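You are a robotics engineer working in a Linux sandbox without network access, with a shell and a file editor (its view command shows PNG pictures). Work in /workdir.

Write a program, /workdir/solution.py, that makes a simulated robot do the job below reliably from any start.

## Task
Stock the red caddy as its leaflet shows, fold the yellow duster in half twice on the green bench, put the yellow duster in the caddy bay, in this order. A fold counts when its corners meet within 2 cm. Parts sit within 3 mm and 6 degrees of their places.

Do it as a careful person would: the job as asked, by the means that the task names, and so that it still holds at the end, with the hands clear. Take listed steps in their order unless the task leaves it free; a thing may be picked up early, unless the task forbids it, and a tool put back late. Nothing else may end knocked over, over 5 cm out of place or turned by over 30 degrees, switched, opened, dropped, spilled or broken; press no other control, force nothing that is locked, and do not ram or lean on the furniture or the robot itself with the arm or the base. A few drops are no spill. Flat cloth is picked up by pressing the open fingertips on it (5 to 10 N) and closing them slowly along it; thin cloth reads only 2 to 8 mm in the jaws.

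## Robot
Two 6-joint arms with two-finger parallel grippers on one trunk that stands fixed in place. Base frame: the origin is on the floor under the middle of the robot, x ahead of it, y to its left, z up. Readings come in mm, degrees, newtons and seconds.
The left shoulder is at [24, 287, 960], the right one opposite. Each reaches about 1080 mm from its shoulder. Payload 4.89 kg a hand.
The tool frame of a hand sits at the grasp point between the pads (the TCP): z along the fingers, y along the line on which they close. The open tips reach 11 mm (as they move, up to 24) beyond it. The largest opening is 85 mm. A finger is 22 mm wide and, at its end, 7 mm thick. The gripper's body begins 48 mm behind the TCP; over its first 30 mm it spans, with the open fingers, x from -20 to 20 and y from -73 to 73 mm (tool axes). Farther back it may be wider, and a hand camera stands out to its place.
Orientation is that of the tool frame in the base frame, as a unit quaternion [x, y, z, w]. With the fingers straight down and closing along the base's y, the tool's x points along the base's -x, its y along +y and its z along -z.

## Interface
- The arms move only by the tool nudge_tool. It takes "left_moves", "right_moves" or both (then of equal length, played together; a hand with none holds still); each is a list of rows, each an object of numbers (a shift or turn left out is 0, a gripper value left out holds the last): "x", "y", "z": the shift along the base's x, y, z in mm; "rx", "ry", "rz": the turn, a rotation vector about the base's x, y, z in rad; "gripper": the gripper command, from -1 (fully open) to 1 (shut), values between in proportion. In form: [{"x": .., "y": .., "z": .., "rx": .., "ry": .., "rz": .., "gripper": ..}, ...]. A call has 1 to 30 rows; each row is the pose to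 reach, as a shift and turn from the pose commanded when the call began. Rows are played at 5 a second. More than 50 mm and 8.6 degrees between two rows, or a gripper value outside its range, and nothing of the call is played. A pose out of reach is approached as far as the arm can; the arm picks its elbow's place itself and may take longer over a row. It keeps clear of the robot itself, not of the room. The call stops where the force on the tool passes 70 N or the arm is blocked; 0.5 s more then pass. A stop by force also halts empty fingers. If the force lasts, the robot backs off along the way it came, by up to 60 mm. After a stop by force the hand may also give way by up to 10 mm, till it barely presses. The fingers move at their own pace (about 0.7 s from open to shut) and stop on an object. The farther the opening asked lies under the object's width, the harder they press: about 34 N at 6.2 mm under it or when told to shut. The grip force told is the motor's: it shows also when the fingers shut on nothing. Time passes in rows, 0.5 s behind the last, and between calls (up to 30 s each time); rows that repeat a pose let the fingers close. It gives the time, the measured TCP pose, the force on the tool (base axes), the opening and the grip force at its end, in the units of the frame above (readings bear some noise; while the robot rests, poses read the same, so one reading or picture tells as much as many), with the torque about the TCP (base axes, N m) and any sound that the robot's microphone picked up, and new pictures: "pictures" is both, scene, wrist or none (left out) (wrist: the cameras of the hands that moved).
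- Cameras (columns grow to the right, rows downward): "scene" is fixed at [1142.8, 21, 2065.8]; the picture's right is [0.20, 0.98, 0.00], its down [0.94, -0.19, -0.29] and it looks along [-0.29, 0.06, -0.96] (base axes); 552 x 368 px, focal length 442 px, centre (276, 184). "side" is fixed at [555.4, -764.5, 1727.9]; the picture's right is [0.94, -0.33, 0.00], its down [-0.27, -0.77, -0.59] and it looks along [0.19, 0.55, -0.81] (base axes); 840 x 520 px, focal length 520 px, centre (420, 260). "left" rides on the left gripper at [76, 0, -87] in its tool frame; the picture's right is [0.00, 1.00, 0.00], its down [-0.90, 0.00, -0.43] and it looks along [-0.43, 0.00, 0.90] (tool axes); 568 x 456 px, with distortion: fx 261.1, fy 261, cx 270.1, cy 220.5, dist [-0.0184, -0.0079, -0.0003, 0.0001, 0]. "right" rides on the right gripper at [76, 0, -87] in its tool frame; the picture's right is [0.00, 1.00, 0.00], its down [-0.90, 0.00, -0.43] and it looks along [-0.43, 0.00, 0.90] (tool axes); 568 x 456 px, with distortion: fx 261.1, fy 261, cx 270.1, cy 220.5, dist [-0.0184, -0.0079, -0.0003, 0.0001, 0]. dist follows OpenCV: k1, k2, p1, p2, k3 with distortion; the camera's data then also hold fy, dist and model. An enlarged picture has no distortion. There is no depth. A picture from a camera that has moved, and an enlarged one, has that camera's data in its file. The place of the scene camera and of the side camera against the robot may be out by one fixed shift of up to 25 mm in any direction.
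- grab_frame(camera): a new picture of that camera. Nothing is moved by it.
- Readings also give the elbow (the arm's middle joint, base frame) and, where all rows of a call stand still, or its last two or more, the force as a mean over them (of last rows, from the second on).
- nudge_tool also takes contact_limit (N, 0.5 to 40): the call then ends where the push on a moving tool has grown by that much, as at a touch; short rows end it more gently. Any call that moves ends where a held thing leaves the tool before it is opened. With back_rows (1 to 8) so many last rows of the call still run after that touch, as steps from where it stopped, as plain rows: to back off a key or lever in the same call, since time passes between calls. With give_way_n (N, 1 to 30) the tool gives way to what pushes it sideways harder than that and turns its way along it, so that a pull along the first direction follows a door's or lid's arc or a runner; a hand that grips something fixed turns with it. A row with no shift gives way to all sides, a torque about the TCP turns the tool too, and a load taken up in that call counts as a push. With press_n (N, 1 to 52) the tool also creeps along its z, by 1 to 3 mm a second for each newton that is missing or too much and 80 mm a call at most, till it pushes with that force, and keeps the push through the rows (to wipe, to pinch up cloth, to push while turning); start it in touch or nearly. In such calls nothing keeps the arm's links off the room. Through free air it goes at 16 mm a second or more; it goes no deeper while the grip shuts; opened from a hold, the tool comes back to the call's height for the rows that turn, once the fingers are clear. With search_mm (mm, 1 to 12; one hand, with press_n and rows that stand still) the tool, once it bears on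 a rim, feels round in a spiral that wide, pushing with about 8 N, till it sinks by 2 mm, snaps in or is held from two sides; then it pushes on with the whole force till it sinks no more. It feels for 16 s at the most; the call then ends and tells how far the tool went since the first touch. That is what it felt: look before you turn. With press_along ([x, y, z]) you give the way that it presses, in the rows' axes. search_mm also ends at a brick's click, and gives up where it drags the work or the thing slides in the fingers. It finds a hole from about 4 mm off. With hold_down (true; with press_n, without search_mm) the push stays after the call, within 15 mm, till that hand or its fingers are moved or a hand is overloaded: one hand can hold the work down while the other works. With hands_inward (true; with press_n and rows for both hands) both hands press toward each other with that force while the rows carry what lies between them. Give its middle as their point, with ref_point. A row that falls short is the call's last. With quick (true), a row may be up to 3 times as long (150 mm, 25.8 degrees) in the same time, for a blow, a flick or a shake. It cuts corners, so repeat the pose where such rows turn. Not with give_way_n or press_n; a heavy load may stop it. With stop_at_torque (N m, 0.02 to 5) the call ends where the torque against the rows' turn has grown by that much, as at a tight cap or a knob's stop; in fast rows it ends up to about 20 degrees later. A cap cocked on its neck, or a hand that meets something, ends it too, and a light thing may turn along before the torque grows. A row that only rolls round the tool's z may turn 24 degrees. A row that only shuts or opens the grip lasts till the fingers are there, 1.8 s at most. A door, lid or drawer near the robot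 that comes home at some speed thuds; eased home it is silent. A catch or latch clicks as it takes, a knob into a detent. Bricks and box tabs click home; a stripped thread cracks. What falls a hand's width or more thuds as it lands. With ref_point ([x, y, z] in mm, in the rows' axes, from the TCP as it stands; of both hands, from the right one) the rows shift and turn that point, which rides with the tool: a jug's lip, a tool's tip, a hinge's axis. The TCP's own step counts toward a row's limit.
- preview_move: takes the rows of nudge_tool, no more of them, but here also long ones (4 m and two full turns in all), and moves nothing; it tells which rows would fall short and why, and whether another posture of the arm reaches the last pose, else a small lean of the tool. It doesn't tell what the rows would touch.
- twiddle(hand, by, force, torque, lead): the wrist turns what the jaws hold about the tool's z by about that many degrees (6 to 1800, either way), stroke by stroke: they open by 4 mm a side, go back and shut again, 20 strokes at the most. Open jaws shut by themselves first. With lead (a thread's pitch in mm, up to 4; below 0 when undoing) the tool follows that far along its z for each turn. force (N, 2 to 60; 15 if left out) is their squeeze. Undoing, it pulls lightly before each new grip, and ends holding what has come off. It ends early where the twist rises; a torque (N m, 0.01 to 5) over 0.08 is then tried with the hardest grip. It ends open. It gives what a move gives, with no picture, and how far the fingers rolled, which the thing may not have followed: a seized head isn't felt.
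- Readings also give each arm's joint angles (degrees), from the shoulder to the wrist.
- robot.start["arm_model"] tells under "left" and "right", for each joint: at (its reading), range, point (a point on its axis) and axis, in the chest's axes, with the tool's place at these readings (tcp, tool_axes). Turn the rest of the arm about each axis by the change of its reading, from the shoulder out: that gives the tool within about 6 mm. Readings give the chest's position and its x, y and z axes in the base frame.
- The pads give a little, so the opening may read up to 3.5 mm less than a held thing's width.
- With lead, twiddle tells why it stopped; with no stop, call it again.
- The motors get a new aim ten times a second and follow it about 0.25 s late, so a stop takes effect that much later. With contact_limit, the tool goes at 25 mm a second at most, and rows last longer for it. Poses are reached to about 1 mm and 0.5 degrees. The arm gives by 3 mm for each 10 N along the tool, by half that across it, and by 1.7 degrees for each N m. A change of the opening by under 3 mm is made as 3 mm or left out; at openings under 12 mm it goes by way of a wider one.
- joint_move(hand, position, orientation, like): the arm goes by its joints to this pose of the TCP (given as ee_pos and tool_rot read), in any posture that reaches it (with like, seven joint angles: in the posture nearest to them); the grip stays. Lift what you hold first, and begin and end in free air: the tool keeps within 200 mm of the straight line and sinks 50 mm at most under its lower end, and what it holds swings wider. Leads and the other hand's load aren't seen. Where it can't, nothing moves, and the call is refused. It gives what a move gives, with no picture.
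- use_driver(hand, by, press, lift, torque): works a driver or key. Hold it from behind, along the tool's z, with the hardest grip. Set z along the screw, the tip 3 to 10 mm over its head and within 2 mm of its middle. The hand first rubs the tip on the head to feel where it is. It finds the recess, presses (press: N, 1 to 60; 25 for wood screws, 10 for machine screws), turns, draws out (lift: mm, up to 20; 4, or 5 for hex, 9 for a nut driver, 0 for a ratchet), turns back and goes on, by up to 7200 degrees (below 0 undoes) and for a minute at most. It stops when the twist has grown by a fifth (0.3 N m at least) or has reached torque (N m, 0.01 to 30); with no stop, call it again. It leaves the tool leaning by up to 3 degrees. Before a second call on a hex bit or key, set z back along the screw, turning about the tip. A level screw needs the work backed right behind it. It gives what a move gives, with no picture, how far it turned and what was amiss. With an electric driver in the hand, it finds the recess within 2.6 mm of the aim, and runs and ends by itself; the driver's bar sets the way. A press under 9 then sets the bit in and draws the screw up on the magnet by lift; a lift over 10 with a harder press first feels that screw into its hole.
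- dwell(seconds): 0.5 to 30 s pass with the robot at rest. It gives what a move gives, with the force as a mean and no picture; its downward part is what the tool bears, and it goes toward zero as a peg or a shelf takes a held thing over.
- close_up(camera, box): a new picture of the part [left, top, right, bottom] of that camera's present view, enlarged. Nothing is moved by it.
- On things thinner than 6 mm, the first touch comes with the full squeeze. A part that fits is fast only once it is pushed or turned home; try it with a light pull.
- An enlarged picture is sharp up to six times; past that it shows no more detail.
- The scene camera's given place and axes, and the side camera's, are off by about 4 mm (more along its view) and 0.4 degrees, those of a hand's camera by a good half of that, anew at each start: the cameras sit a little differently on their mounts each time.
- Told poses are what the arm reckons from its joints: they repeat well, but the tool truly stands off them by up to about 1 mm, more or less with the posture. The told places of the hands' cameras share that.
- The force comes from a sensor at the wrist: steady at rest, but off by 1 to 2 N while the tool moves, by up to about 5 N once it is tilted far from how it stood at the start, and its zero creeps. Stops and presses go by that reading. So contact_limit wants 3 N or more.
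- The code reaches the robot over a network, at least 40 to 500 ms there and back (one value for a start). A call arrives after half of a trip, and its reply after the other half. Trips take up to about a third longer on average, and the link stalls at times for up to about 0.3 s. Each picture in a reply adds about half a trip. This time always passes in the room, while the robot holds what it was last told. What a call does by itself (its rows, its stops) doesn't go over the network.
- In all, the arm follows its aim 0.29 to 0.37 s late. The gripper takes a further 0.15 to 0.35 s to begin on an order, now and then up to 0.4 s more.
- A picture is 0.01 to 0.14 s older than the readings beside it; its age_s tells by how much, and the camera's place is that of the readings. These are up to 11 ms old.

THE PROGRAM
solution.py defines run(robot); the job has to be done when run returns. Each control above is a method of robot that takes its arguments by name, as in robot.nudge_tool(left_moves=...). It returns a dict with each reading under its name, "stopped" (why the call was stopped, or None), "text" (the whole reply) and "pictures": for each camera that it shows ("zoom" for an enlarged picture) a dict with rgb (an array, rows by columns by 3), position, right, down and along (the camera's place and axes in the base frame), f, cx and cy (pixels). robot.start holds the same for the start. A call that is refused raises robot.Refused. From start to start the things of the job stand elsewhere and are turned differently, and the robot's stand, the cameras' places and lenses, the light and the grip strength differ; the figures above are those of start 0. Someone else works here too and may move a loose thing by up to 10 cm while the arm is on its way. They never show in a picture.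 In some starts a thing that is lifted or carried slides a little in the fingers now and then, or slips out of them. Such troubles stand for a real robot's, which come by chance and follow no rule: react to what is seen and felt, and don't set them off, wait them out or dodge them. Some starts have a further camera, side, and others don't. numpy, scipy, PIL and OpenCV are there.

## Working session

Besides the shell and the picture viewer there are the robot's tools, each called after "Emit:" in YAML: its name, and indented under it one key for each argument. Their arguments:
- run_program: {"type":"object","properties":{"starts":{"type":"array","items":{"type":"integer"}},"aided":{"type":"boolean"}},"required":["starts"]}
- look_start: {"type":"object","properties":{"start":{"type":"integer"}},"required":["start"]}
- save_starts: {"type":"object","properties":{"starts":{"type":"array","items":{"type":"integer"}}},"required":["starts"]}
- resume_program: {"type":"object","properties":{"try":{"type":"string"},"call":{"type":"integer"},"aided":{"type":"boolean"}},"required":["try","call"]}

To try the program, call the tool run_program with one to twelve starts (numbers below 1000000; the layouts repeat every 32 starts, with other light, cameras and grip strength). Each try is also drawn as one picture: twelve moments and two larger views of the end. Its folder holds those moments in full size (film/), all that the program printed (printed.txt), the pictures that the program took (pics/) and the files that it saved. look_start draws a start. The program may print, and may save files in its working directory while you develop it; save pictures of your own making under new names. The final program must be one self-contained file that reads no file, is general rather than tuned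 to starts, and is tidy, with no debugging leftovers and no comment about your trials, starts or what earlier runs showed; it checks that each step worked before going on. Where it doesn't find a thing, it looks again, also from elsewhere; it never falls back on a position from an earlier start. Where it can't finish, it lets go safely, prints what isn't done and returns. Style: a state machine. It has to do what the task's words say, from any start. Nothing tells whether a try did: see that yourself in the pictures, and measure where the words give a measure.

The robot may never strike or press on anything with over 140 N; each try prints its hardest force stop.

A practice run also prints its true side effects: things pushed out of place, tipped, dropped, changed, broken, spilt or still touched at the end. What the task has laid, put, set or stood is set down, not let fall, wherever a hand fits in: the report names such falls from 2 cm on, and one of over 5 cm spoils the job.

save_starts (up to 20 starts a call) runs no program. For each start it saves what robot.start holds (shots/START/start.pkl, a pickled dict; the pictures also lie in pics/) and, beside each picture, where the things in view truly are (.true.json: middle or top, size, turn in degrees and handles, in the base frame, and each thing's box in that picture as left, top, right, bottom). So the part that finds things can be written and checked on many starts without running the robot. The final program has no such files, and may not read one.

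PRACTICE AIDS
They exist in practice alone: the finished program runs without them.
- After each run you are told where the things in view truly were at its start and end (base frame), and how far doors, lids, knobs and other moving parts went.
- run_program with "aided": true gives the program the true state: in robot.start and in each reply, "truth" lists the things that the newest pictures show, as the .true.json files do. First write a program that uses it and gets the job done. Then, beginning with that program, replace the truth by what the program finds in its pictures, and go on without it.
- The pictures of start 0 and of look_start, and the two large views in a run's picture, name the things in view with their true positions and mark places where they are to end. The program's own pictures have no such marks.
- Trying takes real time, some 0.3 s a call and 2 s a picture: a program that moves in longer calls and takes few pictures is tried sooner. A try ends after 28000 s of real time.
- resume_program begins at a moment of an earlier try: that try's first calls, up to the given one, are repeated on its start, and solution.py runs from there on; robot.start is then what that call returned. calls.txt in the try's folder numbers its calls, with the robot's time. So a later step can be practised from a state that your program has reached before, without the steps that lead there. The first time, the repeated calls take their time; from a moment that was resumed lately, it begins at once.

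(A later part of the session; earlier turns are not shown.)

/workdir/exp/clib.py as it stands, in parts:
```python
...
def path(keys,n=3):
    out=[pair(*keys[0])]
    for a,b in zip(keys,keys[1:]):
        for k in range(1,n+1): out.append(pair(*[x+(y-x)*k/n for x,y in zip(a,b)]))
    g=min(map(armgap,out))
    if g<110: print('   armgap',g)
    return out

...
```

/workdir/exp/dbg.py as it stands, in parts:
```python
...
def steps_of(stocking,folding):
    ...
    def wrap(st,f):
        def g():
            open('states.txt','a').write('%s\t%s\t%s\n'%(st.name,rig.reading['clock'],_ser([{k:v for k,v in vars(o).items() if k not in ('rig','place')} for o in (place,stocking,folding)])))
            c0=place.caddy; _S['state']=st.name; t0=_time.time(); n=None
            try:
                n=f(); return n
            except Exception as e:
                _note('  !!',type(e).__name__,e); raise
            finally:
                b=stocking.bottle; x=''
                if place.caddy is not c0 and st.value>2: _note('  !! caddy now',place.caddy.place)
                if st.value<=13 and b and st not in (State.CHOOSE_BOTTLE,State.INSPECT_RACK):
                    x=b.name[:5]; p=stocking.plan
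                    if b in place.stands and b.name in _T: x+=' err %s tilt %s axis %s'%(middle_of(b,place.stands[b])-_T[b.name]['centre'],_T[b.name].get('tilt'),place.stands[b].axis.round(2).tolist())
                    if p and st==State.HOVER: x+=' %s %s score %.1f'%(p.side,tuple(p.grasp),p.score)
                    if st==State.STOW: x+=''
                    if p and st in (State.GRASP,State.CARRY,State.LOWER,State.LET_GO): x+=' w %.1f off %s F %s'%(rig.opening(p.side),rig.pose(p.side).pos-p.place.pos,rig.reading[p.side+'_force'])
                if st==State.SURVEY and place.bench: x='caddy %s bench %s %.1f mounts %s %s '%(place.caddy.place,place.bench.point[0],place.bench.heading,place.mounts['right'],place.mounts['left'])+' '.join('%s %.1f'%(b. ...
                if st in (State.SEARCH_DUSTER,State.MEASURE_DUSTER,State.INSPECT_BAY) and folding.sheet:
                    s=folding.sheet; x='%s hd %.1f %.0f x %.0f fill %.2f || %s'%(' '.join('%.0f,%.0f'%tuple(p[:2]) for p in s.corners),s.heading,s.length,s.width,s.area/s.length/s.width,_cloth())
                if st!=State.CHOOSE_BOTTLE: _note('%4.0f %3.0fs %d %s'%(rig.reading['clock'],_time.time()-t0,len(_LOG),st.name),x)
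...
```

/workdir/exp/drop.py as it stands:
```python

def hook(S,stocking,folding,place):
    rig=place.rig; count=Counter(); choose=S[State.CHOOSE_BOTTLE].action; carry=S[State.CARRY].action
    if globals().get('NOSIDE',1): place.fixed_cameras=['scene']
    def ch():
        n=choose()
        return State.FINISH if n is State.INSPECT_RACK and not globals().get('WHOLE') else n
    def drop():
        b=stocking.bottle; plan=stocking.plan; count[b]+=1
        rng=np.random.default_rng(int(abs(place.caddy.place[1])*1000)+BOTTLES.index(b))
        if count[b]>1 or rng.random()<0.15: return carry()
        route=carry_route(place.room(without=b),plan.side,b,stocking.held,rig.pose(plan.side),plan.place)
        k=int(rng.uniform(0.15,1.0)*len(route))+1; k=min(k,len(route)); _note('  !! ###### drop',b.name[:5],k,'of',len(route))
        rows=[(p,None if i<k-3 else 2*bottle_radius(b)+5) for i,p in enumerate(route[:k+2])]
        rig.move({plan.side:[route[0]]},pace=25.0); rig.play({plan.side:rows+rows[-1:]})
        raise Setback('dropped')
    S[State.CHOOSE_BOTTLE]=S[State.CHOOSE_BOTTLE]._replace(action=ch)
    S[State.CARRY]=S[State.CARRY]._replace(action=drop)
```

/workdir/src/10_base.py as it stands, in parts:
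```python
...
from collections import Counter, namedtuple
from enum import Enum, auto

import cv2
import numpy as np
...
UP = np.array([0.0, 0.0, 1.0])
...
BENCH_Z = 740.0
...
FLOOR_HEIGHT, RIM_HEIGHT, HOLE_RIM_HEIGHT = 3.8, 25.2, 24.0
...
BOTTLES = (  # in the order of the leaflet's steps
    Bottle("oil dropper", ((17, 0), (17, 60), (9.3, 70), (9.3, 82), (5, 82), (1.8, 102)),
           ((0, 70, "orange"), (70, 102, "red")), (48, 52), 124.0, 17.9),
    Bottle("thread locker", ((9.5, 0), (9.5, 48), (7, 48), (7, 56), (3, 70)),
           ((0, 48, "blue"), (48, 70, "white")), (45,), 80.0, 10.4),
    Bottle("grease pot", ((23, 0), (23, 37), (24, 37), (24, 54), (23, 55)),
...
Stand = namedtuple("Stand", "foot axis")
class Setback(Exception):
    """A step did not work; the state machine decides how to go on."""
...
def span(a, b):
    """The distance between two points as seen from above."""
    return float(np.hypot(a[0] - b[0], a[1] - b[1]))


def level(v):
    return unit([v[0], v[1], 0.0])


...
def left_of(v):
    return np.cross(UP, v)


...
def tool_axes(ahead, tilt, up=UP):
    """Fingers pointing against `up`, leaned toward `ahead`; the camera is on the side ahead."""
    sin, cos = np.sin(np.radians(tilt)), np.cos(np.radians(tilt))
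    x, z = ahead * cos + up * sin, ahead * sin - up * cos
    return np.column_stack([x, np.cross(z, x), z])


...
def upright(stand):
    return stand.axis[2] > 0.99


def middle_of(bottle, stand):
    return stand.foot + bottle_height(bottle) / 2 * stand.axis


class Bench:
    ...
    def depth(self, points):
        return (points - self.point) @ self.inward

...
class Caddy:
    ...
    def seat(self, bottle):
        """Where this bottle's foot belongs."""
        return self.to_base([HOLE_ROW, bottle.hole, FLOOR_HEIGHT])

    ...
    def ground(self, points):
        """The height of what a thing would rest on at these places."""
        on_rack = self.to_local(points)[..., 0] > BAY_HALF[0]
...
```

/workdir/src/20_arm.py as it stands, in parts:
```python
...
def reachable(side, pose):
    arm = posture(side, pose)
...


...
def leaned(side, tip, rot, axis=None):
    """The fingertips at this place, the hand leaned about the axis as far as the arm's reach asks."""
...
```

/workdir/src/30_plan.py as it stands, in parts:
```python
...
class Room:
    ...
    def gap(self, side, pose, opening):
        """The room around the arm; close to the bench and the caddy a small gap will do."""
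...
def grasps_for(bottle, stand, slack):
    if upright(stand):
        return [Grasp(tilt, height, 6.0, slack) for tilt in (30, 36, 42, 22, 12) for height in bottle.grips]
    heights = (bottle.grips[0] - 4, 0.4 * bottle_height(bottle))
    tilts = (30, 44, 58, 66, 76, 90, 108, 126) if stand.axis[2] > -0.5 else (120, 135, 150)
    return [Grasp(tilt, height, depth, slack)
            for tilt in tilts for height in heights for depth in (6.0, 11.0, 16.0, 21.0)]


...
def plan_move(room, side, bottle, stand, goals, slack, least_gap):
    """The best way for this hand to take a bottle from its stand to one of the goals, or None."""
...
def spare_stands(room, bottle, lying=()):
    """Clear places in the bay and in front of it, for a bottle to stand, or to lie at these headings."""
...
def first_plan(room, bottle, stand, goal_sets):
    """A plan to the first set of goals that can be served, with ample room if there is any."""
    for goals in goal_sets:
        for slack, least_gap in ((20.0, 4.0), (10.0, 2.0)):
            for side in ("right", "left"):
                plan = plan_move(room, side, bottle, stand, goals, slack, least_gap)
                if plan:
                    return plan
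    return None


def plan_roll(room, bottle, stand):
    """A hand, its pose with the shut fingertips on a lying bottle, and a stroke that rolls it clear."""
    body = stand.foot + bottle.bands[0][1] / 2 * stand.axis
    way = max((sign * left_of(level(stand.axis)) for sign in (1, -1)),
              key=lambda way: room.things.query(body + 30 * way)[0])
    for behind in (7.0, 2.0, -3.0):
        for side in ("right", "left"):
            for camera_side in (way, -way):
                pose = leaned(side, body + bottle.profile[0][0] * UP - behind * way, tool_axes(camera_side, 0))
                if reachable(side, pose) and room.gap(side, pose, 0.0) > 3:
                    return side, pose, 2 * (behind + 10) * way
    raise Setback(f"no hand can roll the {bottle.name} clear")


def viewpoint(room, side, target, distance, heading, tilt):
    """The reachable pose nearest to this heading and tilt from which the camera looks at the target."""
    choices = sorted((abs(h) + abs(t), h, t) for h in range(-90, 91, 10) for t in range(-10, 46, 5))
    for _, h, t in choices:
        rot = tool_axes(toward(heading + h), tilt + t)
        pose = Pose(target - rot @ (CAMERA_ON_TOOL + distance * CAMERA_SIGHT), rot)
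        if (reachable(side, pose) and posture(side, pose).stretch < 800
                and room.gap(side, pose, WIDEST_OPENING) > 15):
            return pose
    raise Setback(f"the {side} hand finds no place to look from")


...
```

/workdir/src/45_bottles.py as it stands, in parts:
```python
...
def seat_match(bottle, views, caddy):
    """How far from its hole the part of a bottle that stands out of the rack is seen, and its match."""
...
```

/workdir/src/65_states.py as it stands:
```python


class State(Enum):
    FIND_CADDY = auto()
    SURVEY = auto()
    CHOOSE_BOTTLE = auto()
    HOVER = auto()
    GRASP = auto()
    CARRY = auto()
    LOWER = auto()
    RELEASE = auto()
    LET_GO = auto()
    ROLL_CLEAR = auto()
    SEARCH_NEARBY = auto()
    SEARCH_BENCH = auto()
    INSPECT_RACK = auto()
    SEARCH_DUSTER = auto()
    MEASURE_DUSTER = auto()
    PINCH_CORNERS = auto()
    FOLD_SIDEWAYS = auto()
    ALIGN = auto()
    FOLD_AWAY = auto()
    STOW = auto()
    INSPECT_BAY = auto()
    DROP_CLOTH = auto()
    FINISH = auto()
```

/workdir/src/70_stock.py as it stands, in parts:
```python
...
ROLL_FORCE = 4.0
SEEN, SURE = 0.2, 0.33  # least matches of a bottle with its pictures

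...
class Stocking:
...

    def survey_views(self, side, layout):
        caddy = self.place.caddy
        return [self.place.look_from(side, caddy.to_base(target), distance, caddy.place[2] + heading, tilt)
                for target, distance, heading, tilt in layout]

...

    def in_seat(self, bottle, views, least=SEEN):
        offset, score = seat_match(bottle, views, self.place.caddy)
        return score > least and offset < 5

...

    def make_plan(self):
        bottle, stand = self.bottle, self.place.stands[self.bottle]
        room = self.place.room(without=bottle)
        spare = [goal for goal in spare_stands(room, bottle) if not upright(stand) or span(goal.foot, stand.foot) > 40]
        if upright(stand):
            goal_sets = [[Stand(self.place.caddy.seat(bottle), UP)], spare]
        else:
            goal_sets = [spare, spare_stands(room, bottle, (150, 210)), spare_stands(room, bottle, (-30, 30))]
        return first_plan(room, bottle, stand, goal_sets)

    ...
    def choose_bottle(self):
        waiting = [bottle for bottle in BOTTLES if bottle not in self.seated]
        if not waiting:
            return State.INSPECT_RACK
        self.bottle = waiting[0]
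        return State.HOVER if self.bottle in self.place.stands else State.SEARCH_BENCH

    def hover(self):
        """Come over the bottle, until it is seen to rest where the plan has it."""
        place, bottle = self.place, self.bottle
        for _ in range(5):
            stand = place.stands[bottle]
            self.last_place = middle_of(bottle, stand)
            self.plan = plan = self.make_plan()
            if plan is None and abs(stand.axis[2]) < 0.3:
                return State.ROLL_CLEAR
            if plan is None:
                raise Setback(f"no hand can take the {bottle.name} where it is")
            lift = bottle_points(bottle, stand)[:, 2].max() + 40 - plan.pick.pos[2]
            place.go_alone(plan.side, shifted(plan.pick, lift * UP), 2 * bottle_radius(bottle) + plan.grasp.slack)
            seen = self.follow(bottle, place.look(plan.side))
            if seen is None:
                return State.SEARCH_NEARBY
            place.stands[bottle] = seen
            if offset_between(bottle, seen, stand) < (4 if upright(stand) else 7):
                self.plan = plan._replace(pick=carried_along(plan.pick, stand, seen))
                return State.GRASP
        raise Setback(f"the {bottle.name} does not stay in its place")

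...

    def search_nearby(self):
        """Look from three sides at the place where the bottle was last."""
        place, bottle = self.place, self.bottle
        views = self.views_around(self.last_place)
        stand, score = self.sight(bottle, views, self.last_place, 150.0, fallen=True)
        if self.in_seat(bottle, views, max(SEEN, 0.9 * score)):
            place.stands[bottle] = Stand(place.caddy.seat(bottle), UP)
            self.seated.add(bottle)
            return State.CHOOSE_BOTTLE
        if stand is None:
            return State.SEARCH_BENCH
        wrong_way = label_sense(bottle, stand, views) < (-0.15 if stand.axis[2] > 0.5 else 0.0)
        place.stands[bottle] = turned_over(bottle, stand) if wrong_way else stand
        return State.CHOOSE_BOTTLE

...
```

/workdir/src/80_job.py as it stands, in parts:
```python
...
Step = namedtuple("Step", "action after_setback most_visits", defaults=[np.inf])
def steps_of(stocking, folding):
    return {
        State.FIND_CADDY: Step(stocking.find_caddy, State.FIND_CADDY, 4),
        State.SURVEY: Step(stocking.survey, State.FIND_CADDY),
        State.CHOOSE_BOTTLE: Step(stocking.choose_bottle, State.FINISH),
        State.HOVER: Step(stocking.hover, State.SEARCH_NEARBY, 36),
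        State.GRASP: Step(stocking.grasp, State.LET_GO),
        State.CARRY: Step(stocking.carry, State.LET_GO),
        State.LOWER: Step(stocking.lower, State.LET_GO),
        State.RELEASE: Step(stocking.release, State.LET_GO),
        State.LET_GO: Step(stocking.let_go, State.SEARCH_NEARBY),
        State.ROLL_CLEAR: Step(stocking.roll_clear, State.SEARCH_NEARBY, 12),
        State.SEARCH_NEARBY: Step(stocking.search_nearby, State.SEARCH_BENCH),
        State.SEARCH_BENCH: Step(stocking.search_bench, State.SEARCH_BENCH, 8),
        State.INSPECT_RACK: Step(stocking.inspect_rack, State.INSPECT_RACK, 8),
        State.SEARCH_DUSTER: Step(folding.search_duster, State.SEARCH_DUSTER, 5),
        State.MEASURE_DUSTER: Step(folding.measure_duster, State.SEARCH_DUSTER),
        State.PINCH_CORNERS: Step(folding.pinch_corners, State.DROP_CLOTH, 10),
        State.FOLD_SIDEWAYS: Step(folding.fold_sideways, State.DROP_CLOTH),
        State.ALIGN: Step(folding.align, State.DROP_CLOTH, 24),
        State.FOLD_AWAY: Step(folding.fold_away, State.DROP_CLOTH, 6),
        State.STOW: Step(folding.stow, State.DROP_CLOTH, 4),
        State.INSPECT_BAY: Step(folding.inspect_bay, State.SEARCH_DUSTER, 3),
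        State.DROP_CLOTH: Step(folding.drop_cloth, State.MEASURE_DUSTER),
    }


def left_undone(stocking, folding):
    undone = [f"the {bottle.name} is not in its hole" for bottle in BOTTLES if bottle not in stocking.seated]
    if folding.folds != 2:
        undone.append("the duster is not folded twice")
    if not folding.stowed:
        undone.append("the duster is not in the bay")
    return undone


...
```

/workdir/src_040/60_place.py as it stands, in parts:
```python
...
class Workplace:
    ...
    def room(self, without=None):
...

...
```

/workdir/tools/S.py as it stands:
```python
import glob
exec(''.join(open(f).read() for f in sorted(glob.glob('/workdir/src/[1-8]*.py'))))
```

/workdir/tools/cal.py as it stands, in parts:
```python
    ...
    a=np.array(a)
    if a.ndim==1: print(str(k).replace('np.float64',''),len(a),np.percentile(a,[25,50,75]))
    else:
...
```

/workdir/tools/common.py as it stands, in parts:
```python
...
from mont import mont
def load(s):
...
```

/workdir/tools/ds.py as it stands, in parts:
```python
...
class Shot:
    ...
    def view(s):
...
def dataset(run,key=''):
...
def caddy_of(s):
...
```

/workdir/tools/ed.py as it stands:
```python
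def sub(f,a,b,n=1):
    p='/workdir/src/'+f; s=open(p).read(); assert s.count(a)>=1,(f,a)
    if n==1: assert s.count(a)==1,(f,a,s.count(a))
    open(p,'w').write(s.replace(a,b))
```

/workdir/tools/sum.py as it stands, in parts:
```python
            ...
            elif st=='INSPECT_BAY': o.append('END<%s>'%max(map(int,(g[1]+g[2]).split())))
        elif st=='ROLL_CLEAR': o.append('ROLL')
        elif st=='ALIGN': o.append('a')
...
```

View /tmp/a.png

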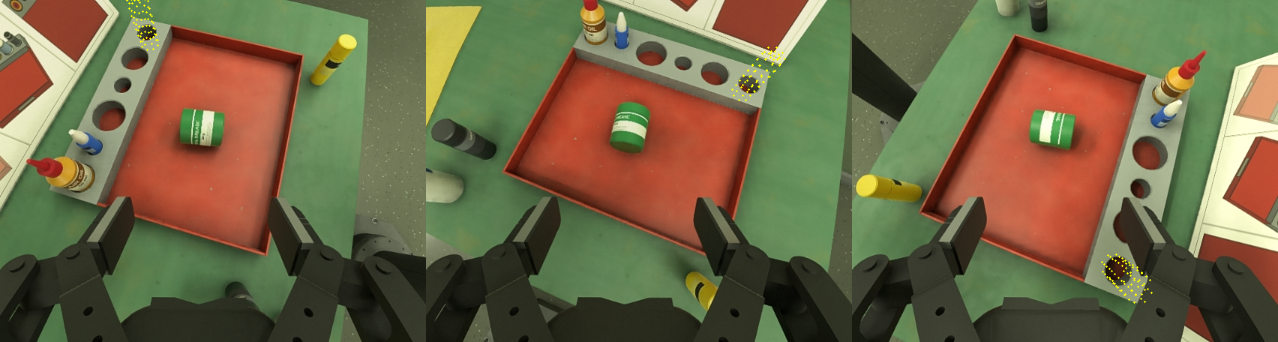

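```bash
cd /workdir && python3 - <<'EOF'
import sys; sys.path.insert(0,'tools')
from ed import sub
s=open('src/30_plan.py').read()
a=s.index('def plan_roll'); b=s.index('def viewpoint')
s=s[:a]+'''def plan_roll(room, bottle, stand):
    """A hand, its pose with the shut fingertips on a lying bottle, and a stroke that rolls it clear."""
    body = stand.foot + bottle.bands[0][1] / 2 * stand.axis
    way = left_of(level(stand.axis))
    if room.caddy.ground(body) > BENCH_Z + FLOOR_HEIGHT:
        way = -way if way @ room.caddy.ahead > 0 else way
        safe = way @ room.caddy.ahead < -0.6  # off the rack only into the bay
    else:
        way = max((way, -way), key=lambda way: room.things.query(body + 30 * way)[0])
        safe = room.bench.depth(body + 30 * way) > 15
    for behind, side, camera_side in product((7.0, 2.0, -3.0), ("right", "left"), (way, -way)):
        pose = leaned(side, body + bottle.profile[0][0] * UP - behind * way, tool_axes(camera_side, 0))
        if safe and reachable(side, pose) and room.gap(side, pose, 0.0) > 3:
            return side, pose, 2 * (behind + 10) * way
    raise Setback(f"no hand can roll the {bottle.name} clear")


'''+s[b:]
open('src/30_plan.py','w').write(s)
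sub('10_base.py','from enum import Enum, auto\n','from enum import Enum, auto\nfrom itertools import product\n')
sub('30_plan.py','''    for goals in goal_sets:
        for slack, least_gap in ((20.0, 4.0), (10.0, 2.0)):
            for side in ("right", "left"):
                plan = plan_move(room, side, bottle, stand, goals, slack, least_gap)
                if plan:
                    return plan
''','''    for goals, (slack, least_gap), side in product(goal_sets, ((20.0, 4.0), (10.0, 2.0)), ("right", "left")):
        plan = plan_move(room, side, bottle, stand, goals, slack, least_gap)
        if plan:
            return plan
''')
sub('65_states.py','''    ROLL_CLEAR = auto()
''','''    ROLL_CLEAR = auto()
    MAKE_ROOM = auto()
''')
sub('70_stock.py','SEEN, SURE = 0.2, 0.33','SEEN, SEATED, SURE = 0.2, 0.24, 0.33')
sub('70_stock.py','def in_seat(self, bottle, views, least=SEEN)','def in_seat(self, bottle, views, least=SEATED)')
sub('70_stock.py','''        if self.in_seat(bottle, views, max(SEEN, 0.9 * score)):
            place.stands[bottle] = Stand(place.caddy.seat(bottle), UP)
''','''        seat = place.caddy.seat(bottle)
        if span(seat, self.last_place) < 110 and self.in_seat(bottle, views, max(SEATED, 0.9 * score)):
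            place.stands[bottle] = Stand(seat, UP)
''')
sub('70_stock.py','''    def survey_views(self, side, layout):''','''    def waiting(self):
        return [bottle for bottle in BOTTLES if bottle not in self.seated]

    def survey_views(self, side, layout):''')
sub('70_stock.py','''        waiting = [bottle for bottle in BOTTLES if bottle not in self.seated]
        if not waiting:
            return State.INSPECT_RACK
        self.bottle = waiting[0]
''','''        if not self.waiting():
            return State.INSPECT_RACK
        self.bottle = self.waiting()[0]
''')
sub('70_stock.py','''    def make_plan(self):
''','''    def make_plan(self):
        """Into its hole if it is the bottle's turn and one grasp will do; else to a spare place first."""
''')
sub('70_stock.py','''        if upright(stand):
            goal_sets = [[Stand(self.place.caddy.seat(bottle), UP)], spare]
        else:
            goal_sets = [spare, spare_stands(room, bottle, (150, 210)), spare_stands(room, bottle, (-30, 30))]
''','''        if not upright(stand):
            goal_sets = [spare, spare_stands(room, bottle, (150, 210)), spare_stands(room, bottle, (-30, 30))]
        elif bottle == self.waiting()[0]:
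            goal_sets = [[Stand(self.place.caddy.seat(bottle), UP)], spare]
        else:
            goal_sets = [spare]
''')
sub('70_stock.py','''            if plan is None and abs(stand.axis[2]) < 0.3:
                return State.ROLL_CLEAR
            if plan is None:
                raise Setback(f"no hand can take the {bottle.name} where it is")
''','''            if plan is None:
                return State.ROLL_CLEAR if abs(stand.axis[2]) < 0.3 else State.MAKE_ROOM
''')
sub('70_stock.py','''    def search_nearby(self):''','''    def make_room(self):
        """Turn to the nearest waiting neighbour, to set it out of the way."""
        middles = {bottle: middle_of(bottle, stand) for bottle, stand in self.place.stands.items()}
        gaps = {other: span(middles[other], middles[self.bottle])
                for other in self.waiting() if other in middles and other != self.bottle}
        if min(gaps.values(), default=np.inf) > 130:
            raise Setback(f"no hand can take the {self.bottle.name} where it is")
        self.bottle = min(gaps, key=gaps.get)
        return State.HOVER

    def search_nearby(self):''')
sub('80_job.py','''Step(stocking.roll_clear, State.SEARCH_NEARBY, 12),
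''','''Step(stocking.roll_clear, State.MAKE_ROOM, 12),
        State.MAKE_ROOM: Step(stocking.make_room, State.SEARCH_NEARBY, 8),
''')
sub('80_job.py','for bottle in BOTTLES if bottle not in stocking.seated]','for bottle in stocking.waiting()]')
s=open('exp/dbg.py').read().replace('st.value<=13','st.value<=14'); open('exp/dbg.py','w').write(s)
s=open('tools/sum.py').read().replace("elif st=='ROLL_CLEAR': o.append('ROLL')","elif st in('ROLL_CLEAR','MAKE_ROOM'): o.append(st[:4])"); open('tools/sum.py','w').write(s)
EOF
./mk exp/drop.py exp/dbg.py
```

```text
(no output)
```

Emit:
run_program:
  starts: [5,9,10,12,13,14]
  aided: true

```text
start 5: the program ran to its end; ended at 1544 s after 592 calls; force stops 0; side effects: none; picture: runs/043_start5/film.png
truly, at the start (base frame, mm): oil dropper middle [749.0, -392.0, 791.0], turned -178.0 degrees; thread locker middle [720.0, 49.0, 775.0], turned 45.0 degrees; grease pot middle [648.0, -108.0, 767.0], turned 66.0 degrees; sealant stick middle [665.0, -302.0, 777.0], turned 109.0 degrees; leak tester middle [657.0, 36.0, 787.0], turned -143.0 degrees; graphite puffer middle [830.0, 49.0, 778.0], turned 88.0 degrees; yellow duster middle [832.0, 316.0, 742.0], its own corners [[655.0, 407.0, 741.0], [721.0, 157.0, 741.0], [1011.0, 209.0, 741.0], [937.0, 495.0, 741.0]], 94% lying open; green bench top [946.0, 160.0, 740.0], turned -90.0 degrees; caddy bay top [823.0, -140.0, 744.0], turned -90.0 degrees
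truly, at the end (base frame, mm): oil dropper middle [965.0, -16.0, 795.0], turned 95.0 degrees; thread locker middle [965.0, -60.0, 779.0], turned 21.0 degrees; grease pot middle [965.0, -110.0, 771.0], turned -40.0 degrees; sealant stick middle [965.0, -162.0, 781.0], turned -26.0 degrees; leak tester middle [965.0, -212.0, 791.0], turned 26.0 degrees; graphite puffer middle [867.0, -247.0, 758.0], turned -161.0 degrees; yellow duster middle [832.0, 316.0, 742.0], its own corners [[655.0, 407.0, 741.0], [721.0, 157.0, 741.0], [1011.0, 209.0, 741.0], [937.0, 495.0, 741.0]], 94% lying open; green bench top [946.0, 160.0, 740.0], turned -90.0 degrees; caddy bay top [823.0, -140.0, 744.0], turned -90.0 degrees
CARRY: dropped
CARRY: dropped
CARRY: dropped
CARRY: stopped in row 20 (right hand): the held thing left the tool; the commanded pose is now the measured one
CARRY: dropped
CARRY: dropped
CARRY: dropped
GRASP: the graphite puffer is not between the fingers
GRASP: the graphite puffer is not between the fingers
GRASP: the graphite puffer is not between the fingers
GRASP: the graphite puffer is not between the fingers
GRASP: the graphite puffer is not between the fingers
GRASP: the graphite puffer is not between the fingers
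GRASP: the graphite puffer is not between the fingers
GRASP: the graphite puffer is not between the fingers
GRASP: the graphite puffer is not between the fingers
GRASP: the graphite puffer is not between the fingers
GRASP: the graphite puffer is not between the fingers
GRASP: the graphite puffer is not between the fingers
GRASP: the graphite puffer is not between the fingers
GRASP: the graphite puffer is not between the fingers
GRASP: the graphite puffer is not between the fingers
GRASP: the graphite puffer is not between the fingers
GRASP: the graphite puffer is not between the fingers
GRASP: the graphite puffer is not between the fingers
GRASP: the graphite puffer is not between the fingers
GRASP: the graphite puffer is not between the fingers
GRASP: the graphite puffer is not between the fingers
Not done: the graphite puffer is not in its hole; the duster is not folded twice; the duster is not in the bay.

start 9: the program ran to its end; ended at 1101 s after 435 calls; force stops 0; side effects: none; picture: runs/043_start9/film.png
truly, at the start (base frame, mm): oil dropper middle [663.0, -163.0, 791.0], turned -117.0 degrees; thread locker middle [701.0, 5.0, 775.0], turned -47.0 degrees; grease pot middle [683.0, -392.0, 767.0], turned 40.0 degrees; sealant stick middle [630.0, -218.0, 777.0], turned 84.0 degrees; leak tester middle [667.0, -97.0, 787.0], turned -88.0 degrees; graphite puffer middle [864.0, 41.0, 778.0], turned -63.0 degrees; yellow duster middle [856.0, 213.0, 742.0], its own corners [[704.0, 341.0, 741.0], [713.0, 82.0, 741.0], [1007.0, 69.0, 741.0], [998.0, 365.0, 741.0]], 93% lying open; green bench top [946.0, 110.0, 740.0], turned -90.0 degrees; caddy bay top [823.0, -190.0, 744.0], turned -90.0 degrees; red caddy middle [856.0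, -190.0, 753.0], turned -90.0 degrees
truly, at the end (base frame, mm): oil dropper middle [965.0, -66.0, 795.0], turned 99.0 degrees; thread locker middle [965.0, -111.0, 779.0], turned -76.0 degrees; grease pot middle [965.0, -160.0, 771.0], turned -147.0 degrees; sealant stick middle [965.0, -212.0, 781.0], turned 118.0 degrees; leak tester middle [964.0, -263.0, 791.0], turned 122.0 degrees; graphite puffer middle [965.0, -315.0, 782.0], turned -30.0 degrees; yellow duster middle [856.0, 213.0, 742.0], its own corners [[704.0, 341.0, 741.0], [713.0, 82.0, 741.0], [1007.0, 69.0, 741.0], [998.0, 365.0, 741.0]], 93% lying open; green bench top [946.0, 110.0, 740.0], turned -90.0 degrees; caddy bay top [823.0, -190.0, 744.0], turned -90.0 degrees
CARRY: dropped
CARRY: dropped
CARRY: dropped
CARRY: dropped
GRASP: the sealant stick is not between the fingers
GRASP: the sealant stick is not between the fingers
GRASP: the sealant stick is not between the fingers
GRASP: the sealant stick is not between the fingers
GRASP: the sealant stick is not between the fingers
GRASP: the sealant stick is not between the fingers
GRASP: the sealant stick is not between the fingers
GRASP: the sealant stick is not between the fingers
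GRASP: the sealant stick is not between the fingers
GRASP: the sealant stick is not between the fingers
GRASP: the sealant stick is not between the fingers
GRASP: the sealant stick is not between the fingers
GRASP: the sealant stick is not between the fingers
GRASP: the sealant stick is not between the fingers
GRASP: the sealant stick is not between the fingers
CARRY: dropped
Not done: the duster is not folded twice; the duster is not in the bay.

start 10: the program ran to its end; ended at 1085 s after 449 calls; force stops 0; side effects: none; picture: runs/043_start10/film.png
truly, at the start (base frame, mm): oil dropper middle [650.0, -168.0, 791.0], turned -102.0 degrees; thread locker middle [719.0, 102.0, 775.0], turned 103.0 degrees; grease pot middle [650.0, -72.0, 767.0], turned -100.0 degrees; sealant stick middle [773.0, -341.0, 777.0], turned -165.0 degrees; leak tester middle [641.0, 123.0, 787.0], turned -80.0 degrees; graphite puffer middle [811.0, 146.0, 778.0], turned 82.0 degrees; yellow duster middle [804.0, 351.0, 742.0], its own corners [[620.0, 426.0, 741.0], [708.0, 182.0, 741.0], [992.0, 260.0, 741.0], [893.0, 539.0, 741.0]], 94% lying open; green bench top [946.0, 210.0, 740.0], turned -90.0 degrees; caddy bay top [823.0, -90.0, 744.0], turned -90.0 degrees
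truly, at the end (base frame, mm): oil dropper middle [964.0, 33.0, 795.0], turned 90.0 degrees; thread locker middle [965.0, -10.0, 779.0], turned -12.0 degrees; grease pot middle [965.0, -60.0, 771.0], turned -164.0 degrees; sealant stick middle [965.0, -113.0, 781.0], turned 118.0 degrees; leak tester middle [966.0, -163.0, 791.0], turned -64.0 degrees; graphite puffer middle [966.0, -216.0, 782.0], turned -77.0 degrees; yellow duster middle [804.0, 351.0, 742.0], its own corners [[620.0, 426.0, 741.0], [708.0, 182.0, 741.0], [992.0, 260.0, 741.0], [893.0, 539.0, 741.0]], 94% lying open; green bench top [946.0, 210.0, 740.0], turned -90.0 degrees; caddy bay top [823.0, -90.0, 744.0], turned -90.0 degrees
CARRY: dropped
CARRY: stopped in row 20 (right hand): the held thing left the tool; the commanded pose is now the measured one
CARRY: stopped in row 5 (right hand): the held thing left the tool; the commanded pose is now the measured one
CARRY: dropped
CARRY: dropped
CARRY: dropped
GRASP: the sealant stick is not between the fingers
GRASP: the sealant stick is not between the fingers
GRASP: the sealant stick is not between the fingers
GRASP: the sealant stick is not between the fingers
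GRASP: the sealant stick is not between the fingers
CARRY: dropped
CARRY: dropped
Not done: the duster is not folded twice; the duster is not in the bay.

start 12: the program ran to its end; ended at 718 s after 300 calls; force stops 0; side effects: none; picture: runs/043_start12/film.png
truly, at the start (base frame, mm): oil dropper middle [723.0, -447.0, 791.0], turned 35.0 degrees; thread locker middle [789.0, -9.0, 775.0], turned -115.0 degrees; grease pot middle [666.0, -167.0, 767.0], turned 101.0 degrees; sealant stick middle [668.0, -265.0, 777.0], turned 166.0 degrees; leak tester middle [809.0, 53.0, 787.0], turned 88.0 degrees; graphite puffer middle [659.0, -91.0, 778.0], turned 161.0 degrees; yellow duster middle [810.0, 206.0, 742.0], its own corners [[652.0, 326.0, 741.0], [673.0, 69.0, 741.0], [966.0, 69.0, 741.0], [945.0, 364.0, 741.0]], 93% lying open; green bench top [946.0, 110.0, 740.0], turned -90.0 degrees; caddy bay top [823.0, -190.0, 744.0], turned -90.0 degrees
truly, at the end (base frame, mm): oil dropper middle [964.0, -67.0, 795.0], turned -83.0 degrees; thread locker middle [964.0, -111.0, 779.0], turned -28.0 degrees; grease pot middle [965.0, -161.0, 771.0], turned -47.0 degrees; sealant stick middle [964.0, -213.0, 781.0], turned 69.0 degrees; leak tester middle [964.0, -263.0, 791.0], turned 143.0 degrees; graphite puffer middle [964.0, -316.0, 782.0], turned 177.0 degrees; yellow duster middle [810.0, 206.0, 742.0], its own corners [[652.0, 326.0, 741.0], [673.0, 69.0, 741.0], [966.0, 69.0, 741.0], [945.0, 364.0, 741.0]], 93% lying open; green bench top [946.0, 110.0, 740.0], turned -90.0 degrees; caddy bay top [823.0, -190.0, 744.0], turned -90.0 degrees
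CARRY: dropped
CARRY: dropped
CARRY: dropped
GRASP: the jaws did not shut on the grease pot
CARRY: dropped
CARRY: dropped
Not done: the duster is not folded twice; the duster is not in the bay.

start 13: the program ran to its end; ended at 601 s after 240 calls; force stops 0; side effects: none; picture: runs/043_start13/film.png
truly, at the start (base frame, mm): oil dropper middle [657.0, -283.0, 791.0], turned -70.0 degrees; thread locker middle [637.0, 39.0, 775.0], turned 67.0 degrees; grease pot middle [649.0, -44.0, 767.0], turned -12.0 degrees; sealant stick middle [734.0, -420.0, 777.0], turned -27.0 degrees; leak tester middle [727.0, 25.0, 787.0], turned 44.0 degrees; graphite puffer middle [621.0, 144.0, 778.0], turned -22.0 degrees; yellow duster middle [802.0, 275.0, 742.0], its own corners [[630.0, 374.0, 741.0], [684.0, 121.0, 741.0], [975.0, 160.0, 741.0], [916.0, 449.0, 741.0]], 94% lying open; green bench top [946.0, 110.0, 740.0], turned -90.0 degrees; caddy bay top [823.0, -190.0, 744.0], turned -90.0 degrees
truly, at the end (base frame, mm): oil dropper middle [964.0, -66.0, 795.0], turned -36.0 degrees; thread locker middle [966.0, -110.0, 779.0], turned -13.0 degrees; grease pot middle [965.0, -161.0, 771.0], turned -153.0 degrees; sealant stick middle [965.0, -213.0, 781.0], turned -72.0 degrees; leak tester middle [965.0, -262.0, 791.0], turned -174.0 degrees; graphite puffer middle [965.0, -316.0, 782.0], turned 2.0 degrees; yellow duster middle [802.0, 275.0, 742.0], its own corners [[630.0, 374.0, 741.0], [684.0, 121.0, 741.0], [975.0, 160.0, 741.0], [916.0, 449.0, 741.0]], 94% lying open; green bench top [946.0, 110.0, 740.0], turned -90.0 degrees; caddy bay top [824.0, -190.0, 744.0], turned -90.0 degrees
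CARRY: dropped
CARRY: row 4 steps farther than a row can; nothing moved
CARRY: dropped
CARRY: dropped
Not done: the duster is not folded twice; the duster is not in the bay.

start 14: the program ran to its end; ended at 1476 s after 536 calls; force stops 0; side effects: caddy graphite on the floor; picture: runs/043_start14/film.png
truly, at the start (base frame, mm): oil dropper middle [674.0, -344.0, 791.0], turned 83.0 degrees; thread locker middle [741.0, -107.0, 775.0], turned 18.0 degrees; grease pot middle [651.0, -148.0, 767.0], turned -54.0 degrees; sealant stick middle [650.0, -474.0, 777.0], turned 10.0 degrees; leak tester middle [644.0, -62.0, 787.0], turned 3.0 degrees; graphite puffer middle [658.0, -238.0, 778.0], turned -10.0 degrees; yellow duster middle [802.0, 143.0, 742.0], its own corners [[636.0, 252.0, 741.0], [675.0, -4.0, 741.0], [968.0, 18.0, 741.0], [926.0, 310.0, 741.0]], 94% lying open; green bench top [946.0, 10.0, 740.0], turned -90.0 degrees; caddy bay top [823.0, -290.0, 744.0], turned -90.0 degrees
truly, at the end (base frame, mm): oil dropper middle [965.0, -167.0, 795.0], turned 163.0 degrees; thread locker middle [965.0, -211.0, 779.0], turned -130.0 degrees; grease pot middle [964.0, -260.0, 771.0], turned -94.0 degrees; sealant stick middle [964.0, -313.0, 781.0], turned -156.0 degrees; leak tester middle [965.0, -363.0, 791.0], turned -86.0 degrees; graphite puffer middle [974.0, -464.0, 15.0], turned -8.0 degrees; yellow duster middle [802.0, 143.0, 742.0], its own corners [[636.0, 252.0, 741.0], [675.0, -4.0, 741.0], [968.0, 18.0, 741.0], [926.0, 310.0, 741.0]], 94% lying open; green bench top [946.0, 10.0, 740.0], turned -90.0 degrees; caddy bay top [823.0, -290.0, 744.0], turned -90.0 degrees
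CARRY: dropped
CARRY: dropped
CARRY: dropped
CARRY: dropped
CARRY: dropped
CARRY: dropped
Not done: the graphite puffer is not in its hole; the duster is not folded twice; the duster is not in the bay.
```

```bash
cd /workdir && f(){ sed 's/np.float64//g; s/  */ /g' | cut -c1-150; }; grep -A26 "drop graph" runs/043_start5/notes.txt | grep -v "LET_GO" | f; echo; grep -A14 "drop seala" runs/043_start9/notes.txt| grep -v "LET_GO" | f; echo; grep -A14 "drop seala" runs/043_start10/notes.txt| grep -v "LET_GO" | f; echo;  grep -A7 "drop graph" runs/043_start14/notes.txt | f; grep -B3 -A3 "did not shut" runs/043_start12/notes.txt | f
```

```text
 !! ###### drop graph 18 of 24
 label graphite puffer 0.54
 635 37s 66 SEARCH_NEARBY graph err [-0.2 -0.9 0.3] tilt 90 axis [0.32, -0.95, 0.0]
 652 23s 68 HOVER graph err [-4.9 15.3 0.3] tilt 90 axis [0.33, -0.94, 0.0] right (58, 54, 16.0, 20.0) score 6.8
 !! Setback the graphite puffer is not between the fingers
 655 3s 69 GRASP graph err [-4.9 15.3 0.3] tilt 90 axis [0.33, -0.94, 0.0] w 49.1 off [199.3 -36.4 -30.9] F [-0.2, 0.1, 2.8]
 label graphite puffer 0.57
 676 21s 72 SEARCH_NEARBY graph err [-0.3 -0.4 0.3] tilt 90 axis [0.31, -0.95, 0.0]
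 694 16s 74 HOVER graph err [-5.4 15.8 0.3] tilt 90 axis [0.33, -0.94, 0.0] right (58, 54, 16.0, 20.0) score 6.8
 !! Setback the graphite puffer is not between the fingers
 696 3s 75 GRASP graph err [-5.4 15.8 0.3] tilt 90 axis [0.33, -0.94, 0.0] w 49.1 off [199.1 -36.1 -31.4] F [0.4, -0.1, 2.2]
 label graphite puffer 0.57
 718 21s 78 SEARCH_NEARBY graph err [-0.4 -0.6 0.3] tilt 90 axis [0.31, -0.95, 0.0]
 735 19s 80 HOVER graph err [-4.7 15.2 0.3] tilt 90 axis [0.33, -0.95, 0.0] right (58, 54, 16.0, 20.0) score 6.8
 !! Setback the graphite puffer is not between the fingers
 738 3s 81 GRASP graph err [-4.7 15.2 0.3] tilt 90 axis [0.33, -0.95, 0.0] w 48.9 off [199.2 -36.4 -30.8] F [0.4, 0.1, 1.8]
 label graphite puffer -0.59
 760 22s 84 SEARCH_NEARBY graph err [-0.6 0.7 0.3] tilt 90 axis [0.32, -0.95, -0.0]
 777 18s 86 HOVER graph err [-4.8 16.1 0.3] tilt 90 axis [0.32, -0.95, 0.0] right (58, 54, 16.0, 20.0) score 6.8
 !! Setback the graphite puffer is not between the fingers
 780 3s 87 GRASP graph err [-4.8 16.1 0.3] tilt 90 axis [0.32, -0.95, 0.0] w 49.1 off [199.5 -35.7 -30.7] F [0.3, -0.4, 1.6]
 label graphite puffer -0.61

 !! ###### drop seala 14 of 21
 label sealant stick 0.57
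 364 25s 40 SEARCH_NEARBY seala err [ 0. 0.4 -0.2] tilt 90 axis [0.99, -0.17, 0.0]
 380 14s 41 HOVER seala err [-0.3 0.5 -0.2] tilt 90 axis [0.99, -0.17, 0.0] right (90, 30.0, 16.0, 20.0) score 3.3
 389 8s 42 GRASP seala err [-0.3 0.5 -0.2] tilt 90 axis [0.99, -0.17, 0.0] w 23.8 off [63.2 35.4 0. ] F [0.3, -0.2, -0.5]
 398 10s 42 CARRY seala err [-0.3 0.5 -0.2] tilt 90 axis [0.99, -0.17, 0.0] w 23.8 off [ 0.2 0. 25.3] F [-0.2, 0.2, -0.9]
 400 3s 42 LOWER seala err [-0.3 0.5 -0.2] tilt 90 axis [0.99, -0.17, 0.0] w 23.8 off [-0.1 0.2 0.3] F [0.3, 0.8, 0.8]
 404 3s 42 RELEASE seala err [-77.6 -37. -0.2] tilt 90 axis [-0.87, -0.5, 0.0]
 408 6s 43 HOVER seala err [-0.6 1.4 -0.2] tilt 90 axis [-0.87, -0.49, 0.0] right (44, 30.0, 21.0, 20.0) score 6.3
 !! Setback the sealant stick is not between the fingers
 410 3s 44 GRASP seala err [-0.6 1.4 -0.2] tilt 90 axis [-0.87, -0.49, 0.0] w 44.1 off [102.7 6.6 -14.9] F [2.2, 3.0, -1.0]
 label sealant stick 0.53
 433 18s 47 SEARCH_NEARBY seala err [-0.8 0.8 -0.2] tilt 90 axis [-0.87, -0.5, 0.0]

 !! ###### drop seala 11 of 20
 label sealant stick 0.55
 527 28s 53 SEARCH_NEARBY seala err [ 1.1 0.2 -0.2] tilt 90 axis [0.49, 0.87, 0.0]
 536 10s 54 HOVER seala err [ 0.9 0.7 -0.2] tilt 90 axis [0.49, 0.87, 0.0] right (90, 54, 16.0, 20.0) score 4.0
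 545 8s 55 GRASP seala err [ 0.9 0.7 -0.2] tilt 90 axis [0.49, 0.87, 0.0] w 23.1 off [99.4 -8. 0.4] F [0.1, 0.3, 0.8]
 553 8s 55 CARRY seala err [ 0.9 0.7 -0.2] tilt 90 axis [0.49, 0.87, 0.0] w 23.1 off [ 0.1 -0.2 24.2] F [-0.1, -0.1, -0.1]
 555 2s 55 LOWER seala err [ 0.9 0.7 -0.2] tilt 90 axis [0.49, 0.87, 0.0] w 23.1 off [-0.4 0.7 0.3] F [-0.6, 0.0, 2.3]
 558 2s 55 RELEASE seala err [-76.2 14.7 -0.2] tilt 90 axis [-0.87, 0.5, 0.0]
 563 6s 56 HOVER seala err [ 1.6 -0.6 -0.2] tilt 90 axis [-0.87, 0.5, 0.0] right (44, 30.0, 21.0, 20.0) score 6.0
 !! Setback the sealant stick is not between the fingers
 565 3s 57 GRASP seala err [ 1.6 -0.6 -0.2] tilt 90 axis [-0.87, 0.5, 0.0] w 44.8 off [105.4 11.3 -15.4] F [-1.1, 0.4, 1.4]
 label sealant stick -0.52
 590 22s 60 SEARCH_NEARBY seala err [ 0.7 -0. -0.2] tilt 90 axis [-0.86, 0.5, -0.0]

 !! ###### drop graph 4 of 21
 607 3s 61 LET_GO graph err [-0.4 0.9 0. ] tilt 0 axis [0.0, 0.0, 1.0] w 41.8 off [-226.8 135.4 95. ] F [1.8, -0.9, -1.3]
 626 19s 64 SEARCH_NEARBY graph err [-316.4 226.9 763. ] tilt 90 axis [0.0, 0.0, 1.0]
 659 54s 69 SEARCH_BENCH graph
 687 29s 72 SEARCH_NEARBY graph
 722 37s 77 SEARCH_BENCH graph
 750 27s 80 SEARCH_NEARBY graph
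 786 36s 85 SEARCH_BENCH graph
 label grease pot 0.32
 309 24s 33 SEARCH_NEARBY greas err [-5.3 9.4 5.3] tilt 0 axis [0.3, -0.54, 0.79]
 326 19s 34 HOVER greas err [-7.9 7.5 5.3] tilt 0 axis [0.39, -0.47, 0.79] right (30, 42, 6.0, 20.0) score 14.6
 !! Setback the jaws did not shut on the grease pot
 335 9s 35 GRASP greas err [-7.9 7.5 5.3] tilt 0 axis [0.39, -0.47, 0.79] w 52.7 off [-33.1 29.2 3.3] F [0.2, -2.0, 1.6]
 stop 341.2 ['contact_limit'] row 10 (right hand): the force on the tool changed by as much as was asked; the
 345 10s 35 LET_GO greas err [-7.9 7.5 5.3] tilt 0 axis [0.39, -0.47, 0.79] w 60.8 off [ -3.2 -0.8 110.4] F [0.4, -1.7, -1.4]
```

```bash
cd /workdir && cat tools/tf.py; grep -A16 "drop greas" runs/043_start12/notes.txt | sed 's/np.float64//g; s/  */ /g' | cut -c1-150; python3 - <<'EOF'
import sys; sys.path.insert(0,'/workdir/tools')
from ds import *
shots=list(dataset('043_start12','SEARCH_NEARBY')); g=[shots[i:i+3] for i in range(0,len(shots),3)]
g=[x for x in g if 295<x[-1].l['clock']<312][0]; b=BOTTLES[2]; print(g[0].T[b.name],g[-1].T[b.name]); cad=caddy_of(g[0]); V=[s.view() for s in g]
print(cad.seat(b),seat_match(b,V,cad))
cv2.imwrite('/tmp/a.png',cv2.resize(np.hstack([cv2.imread(s.f) for s in g]),None,fx=0.75,fy=0.75))
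EOF
```

```text
"""find_fallen/standing on all SEARCH_NEARBY triples"""
import sys; sys.path.insert(0,'/workdir/tools')
from ds import *
from multiprocessing import Pool
import re
jobs=[]
for run in sys.argv[1:]:
    for d in sorted(glob.glob(f'/workdir/runs/{run}_start*')):
        names=[m.group(1) for l in open(d+'/notes.txt') for m in [re.search(r'SEARCH_NEARBY (\w+)',l)] if m]
        sh=list(dataset(d.split('/')[-1],'SEARCH_NEARBY'))
        if len(sh)==3*len(names):
            for k,n in enumerate(names): jobs.append((d.split('/')[-1],n,sh[3*k:3*k+3]))
def job(j):
    d,n,sh=j; b=[b for b in BOTTLES if b.name.startswith(n)][0]; T=sh[-1].T[b.name]; c=np.array(T['centre']); V=[s.view() for s in sh]
    bay=sh[-1].T['caddy bay']; cad=Caddy(*bay['top'][:2],bay['yaw']+90); P=around(c+[20,-15,0],150)
    f=find_fallen(b,V,Room(cad,None,{}),P); st,sc=best_of([find_standing(b,V,cad,P),(f[0],0.9*f[1]*(not upright(f[0])))])
    ls=label_sense(b,st,V)
    if ls<(-0.15 if st.axis[2]>0.5 else 0): st=turned_over(b,st)
    return '%s %s tilt %s/%.0f err %.1f score %.2f label %.2f'%(d,n,T['tilt'],np.degrees(np.arccos(st.axis[2])),np.linalg.norm(middle_of(b,st)-c),sc,ls)
with Pool(8) as p: print('\n'.join(p.map(job,jobs)))
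 !! ###### drop greas 7 of 18
 289 2s 30 LET_GO greas err [-0.3 0.4 0.5] tilt 0 axis [0.0, 0.0, 1.0] w 59.9 off [-155.1 -2. 106. ] F [0.5, -1.7, 0.4]
 label grease pot 0.32
 309 24s 33 SEARCH_NEARBY greas err [-5.3 9.4 5.3] tilt 0 axis [0.3, -0.54, 0.79]
 326 19s 34 HOVER greas err [-7.9 7.5 5.3] tilt 0 axis [0.39, -0.47, 0.79] right (30, 42, 6.0, 20.0) score 14.6
 !! Setback the jaws did not shut on the grease pot
 335 9s 35 GRASP greas err [-7.9 7.5 5.3] tilt 0 axis [0.39, -0.47, 0.79] w 52.7 off [-33.1 29.2 3.3] F [0.2, -2.0, 1.6]
 stop 341.2 ['contact_limit'] row 10 (right hand): the force on the tool changed by as much as was asked; the
 345 10s 35 LET_GO greas err [-7.9 7.5 5.3] tilt 0 axis [0.39, -0.47, 0.79] w 60.8 off [ -3.2 -0.8 110.4] F [0.4, -1.7, -1.4]
 label grease pot 0.36
 361 22s 38 SEARCH_NEARBY greas err [-0. -0.2 0.3] tilt 0 axis [0.0, 0.0, 1.0]
 369 10s 39 HOVER greas err [-0.3 -0.5 0.3] tilt 0 axis [0.0, 0.0, 1.0] right (30, 46, 6.0, 20.0) score 13.8
 378 8s 40 GRASP greas err [-0.3 -0.5 0.3] tilt 0 axis [0.0, 0.0, 1.0] w 46.8 off [-179.4 -29.4 0.1] F [0.5, -1.8, -1.2]
 387 10s 40 CARRY greas err [-0.3 -0.5 0.3] tilt 0 axis [0.0, 0.0, 1.0] w 46.8 off [-0.2 1. 54.6] F [0.7, -0.9, 1.1]
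 391 5s 40 LOWER greas err [-0.3 -0.5 0.3] tilt 0 axis [0.0, 0.0, 1.0] w 46.8 off [ 0.4 -0.5 0. ] F [0.3, -0.8, 2.7]
 394 4s 41 RELEASE greas err [0.4 0.2 0.3] tilt 0 axis [0.0, 0.0, 1.0]
 400 6s 42 HOVER seala err [-1. -0.2 0.5] tilt 0 axis [0.0, 0.0, 1.0] right (30, 64, 6.0, 20.0) score 13.6
{'name': 'grease pot', 'centre': [753.0, -162.0, 771.0], 'size': [48.0, 48.0, 55.0], 'yaw': 81.0, 'tilt': 0, 'foot_top_z': [744.0, 799.0]} {'name': 'grease pot', 'centre': [753.0, -162.0, 771.0], 'size': [48.0, 48.0, 55.0], 'yaw': 81.0, 'tilt': 0, 'foot_top_z': [744.0, 799.0]}
[ 964.3 -160.7  743.8] (3.71179714265135, 0.0002703903486007492)
```

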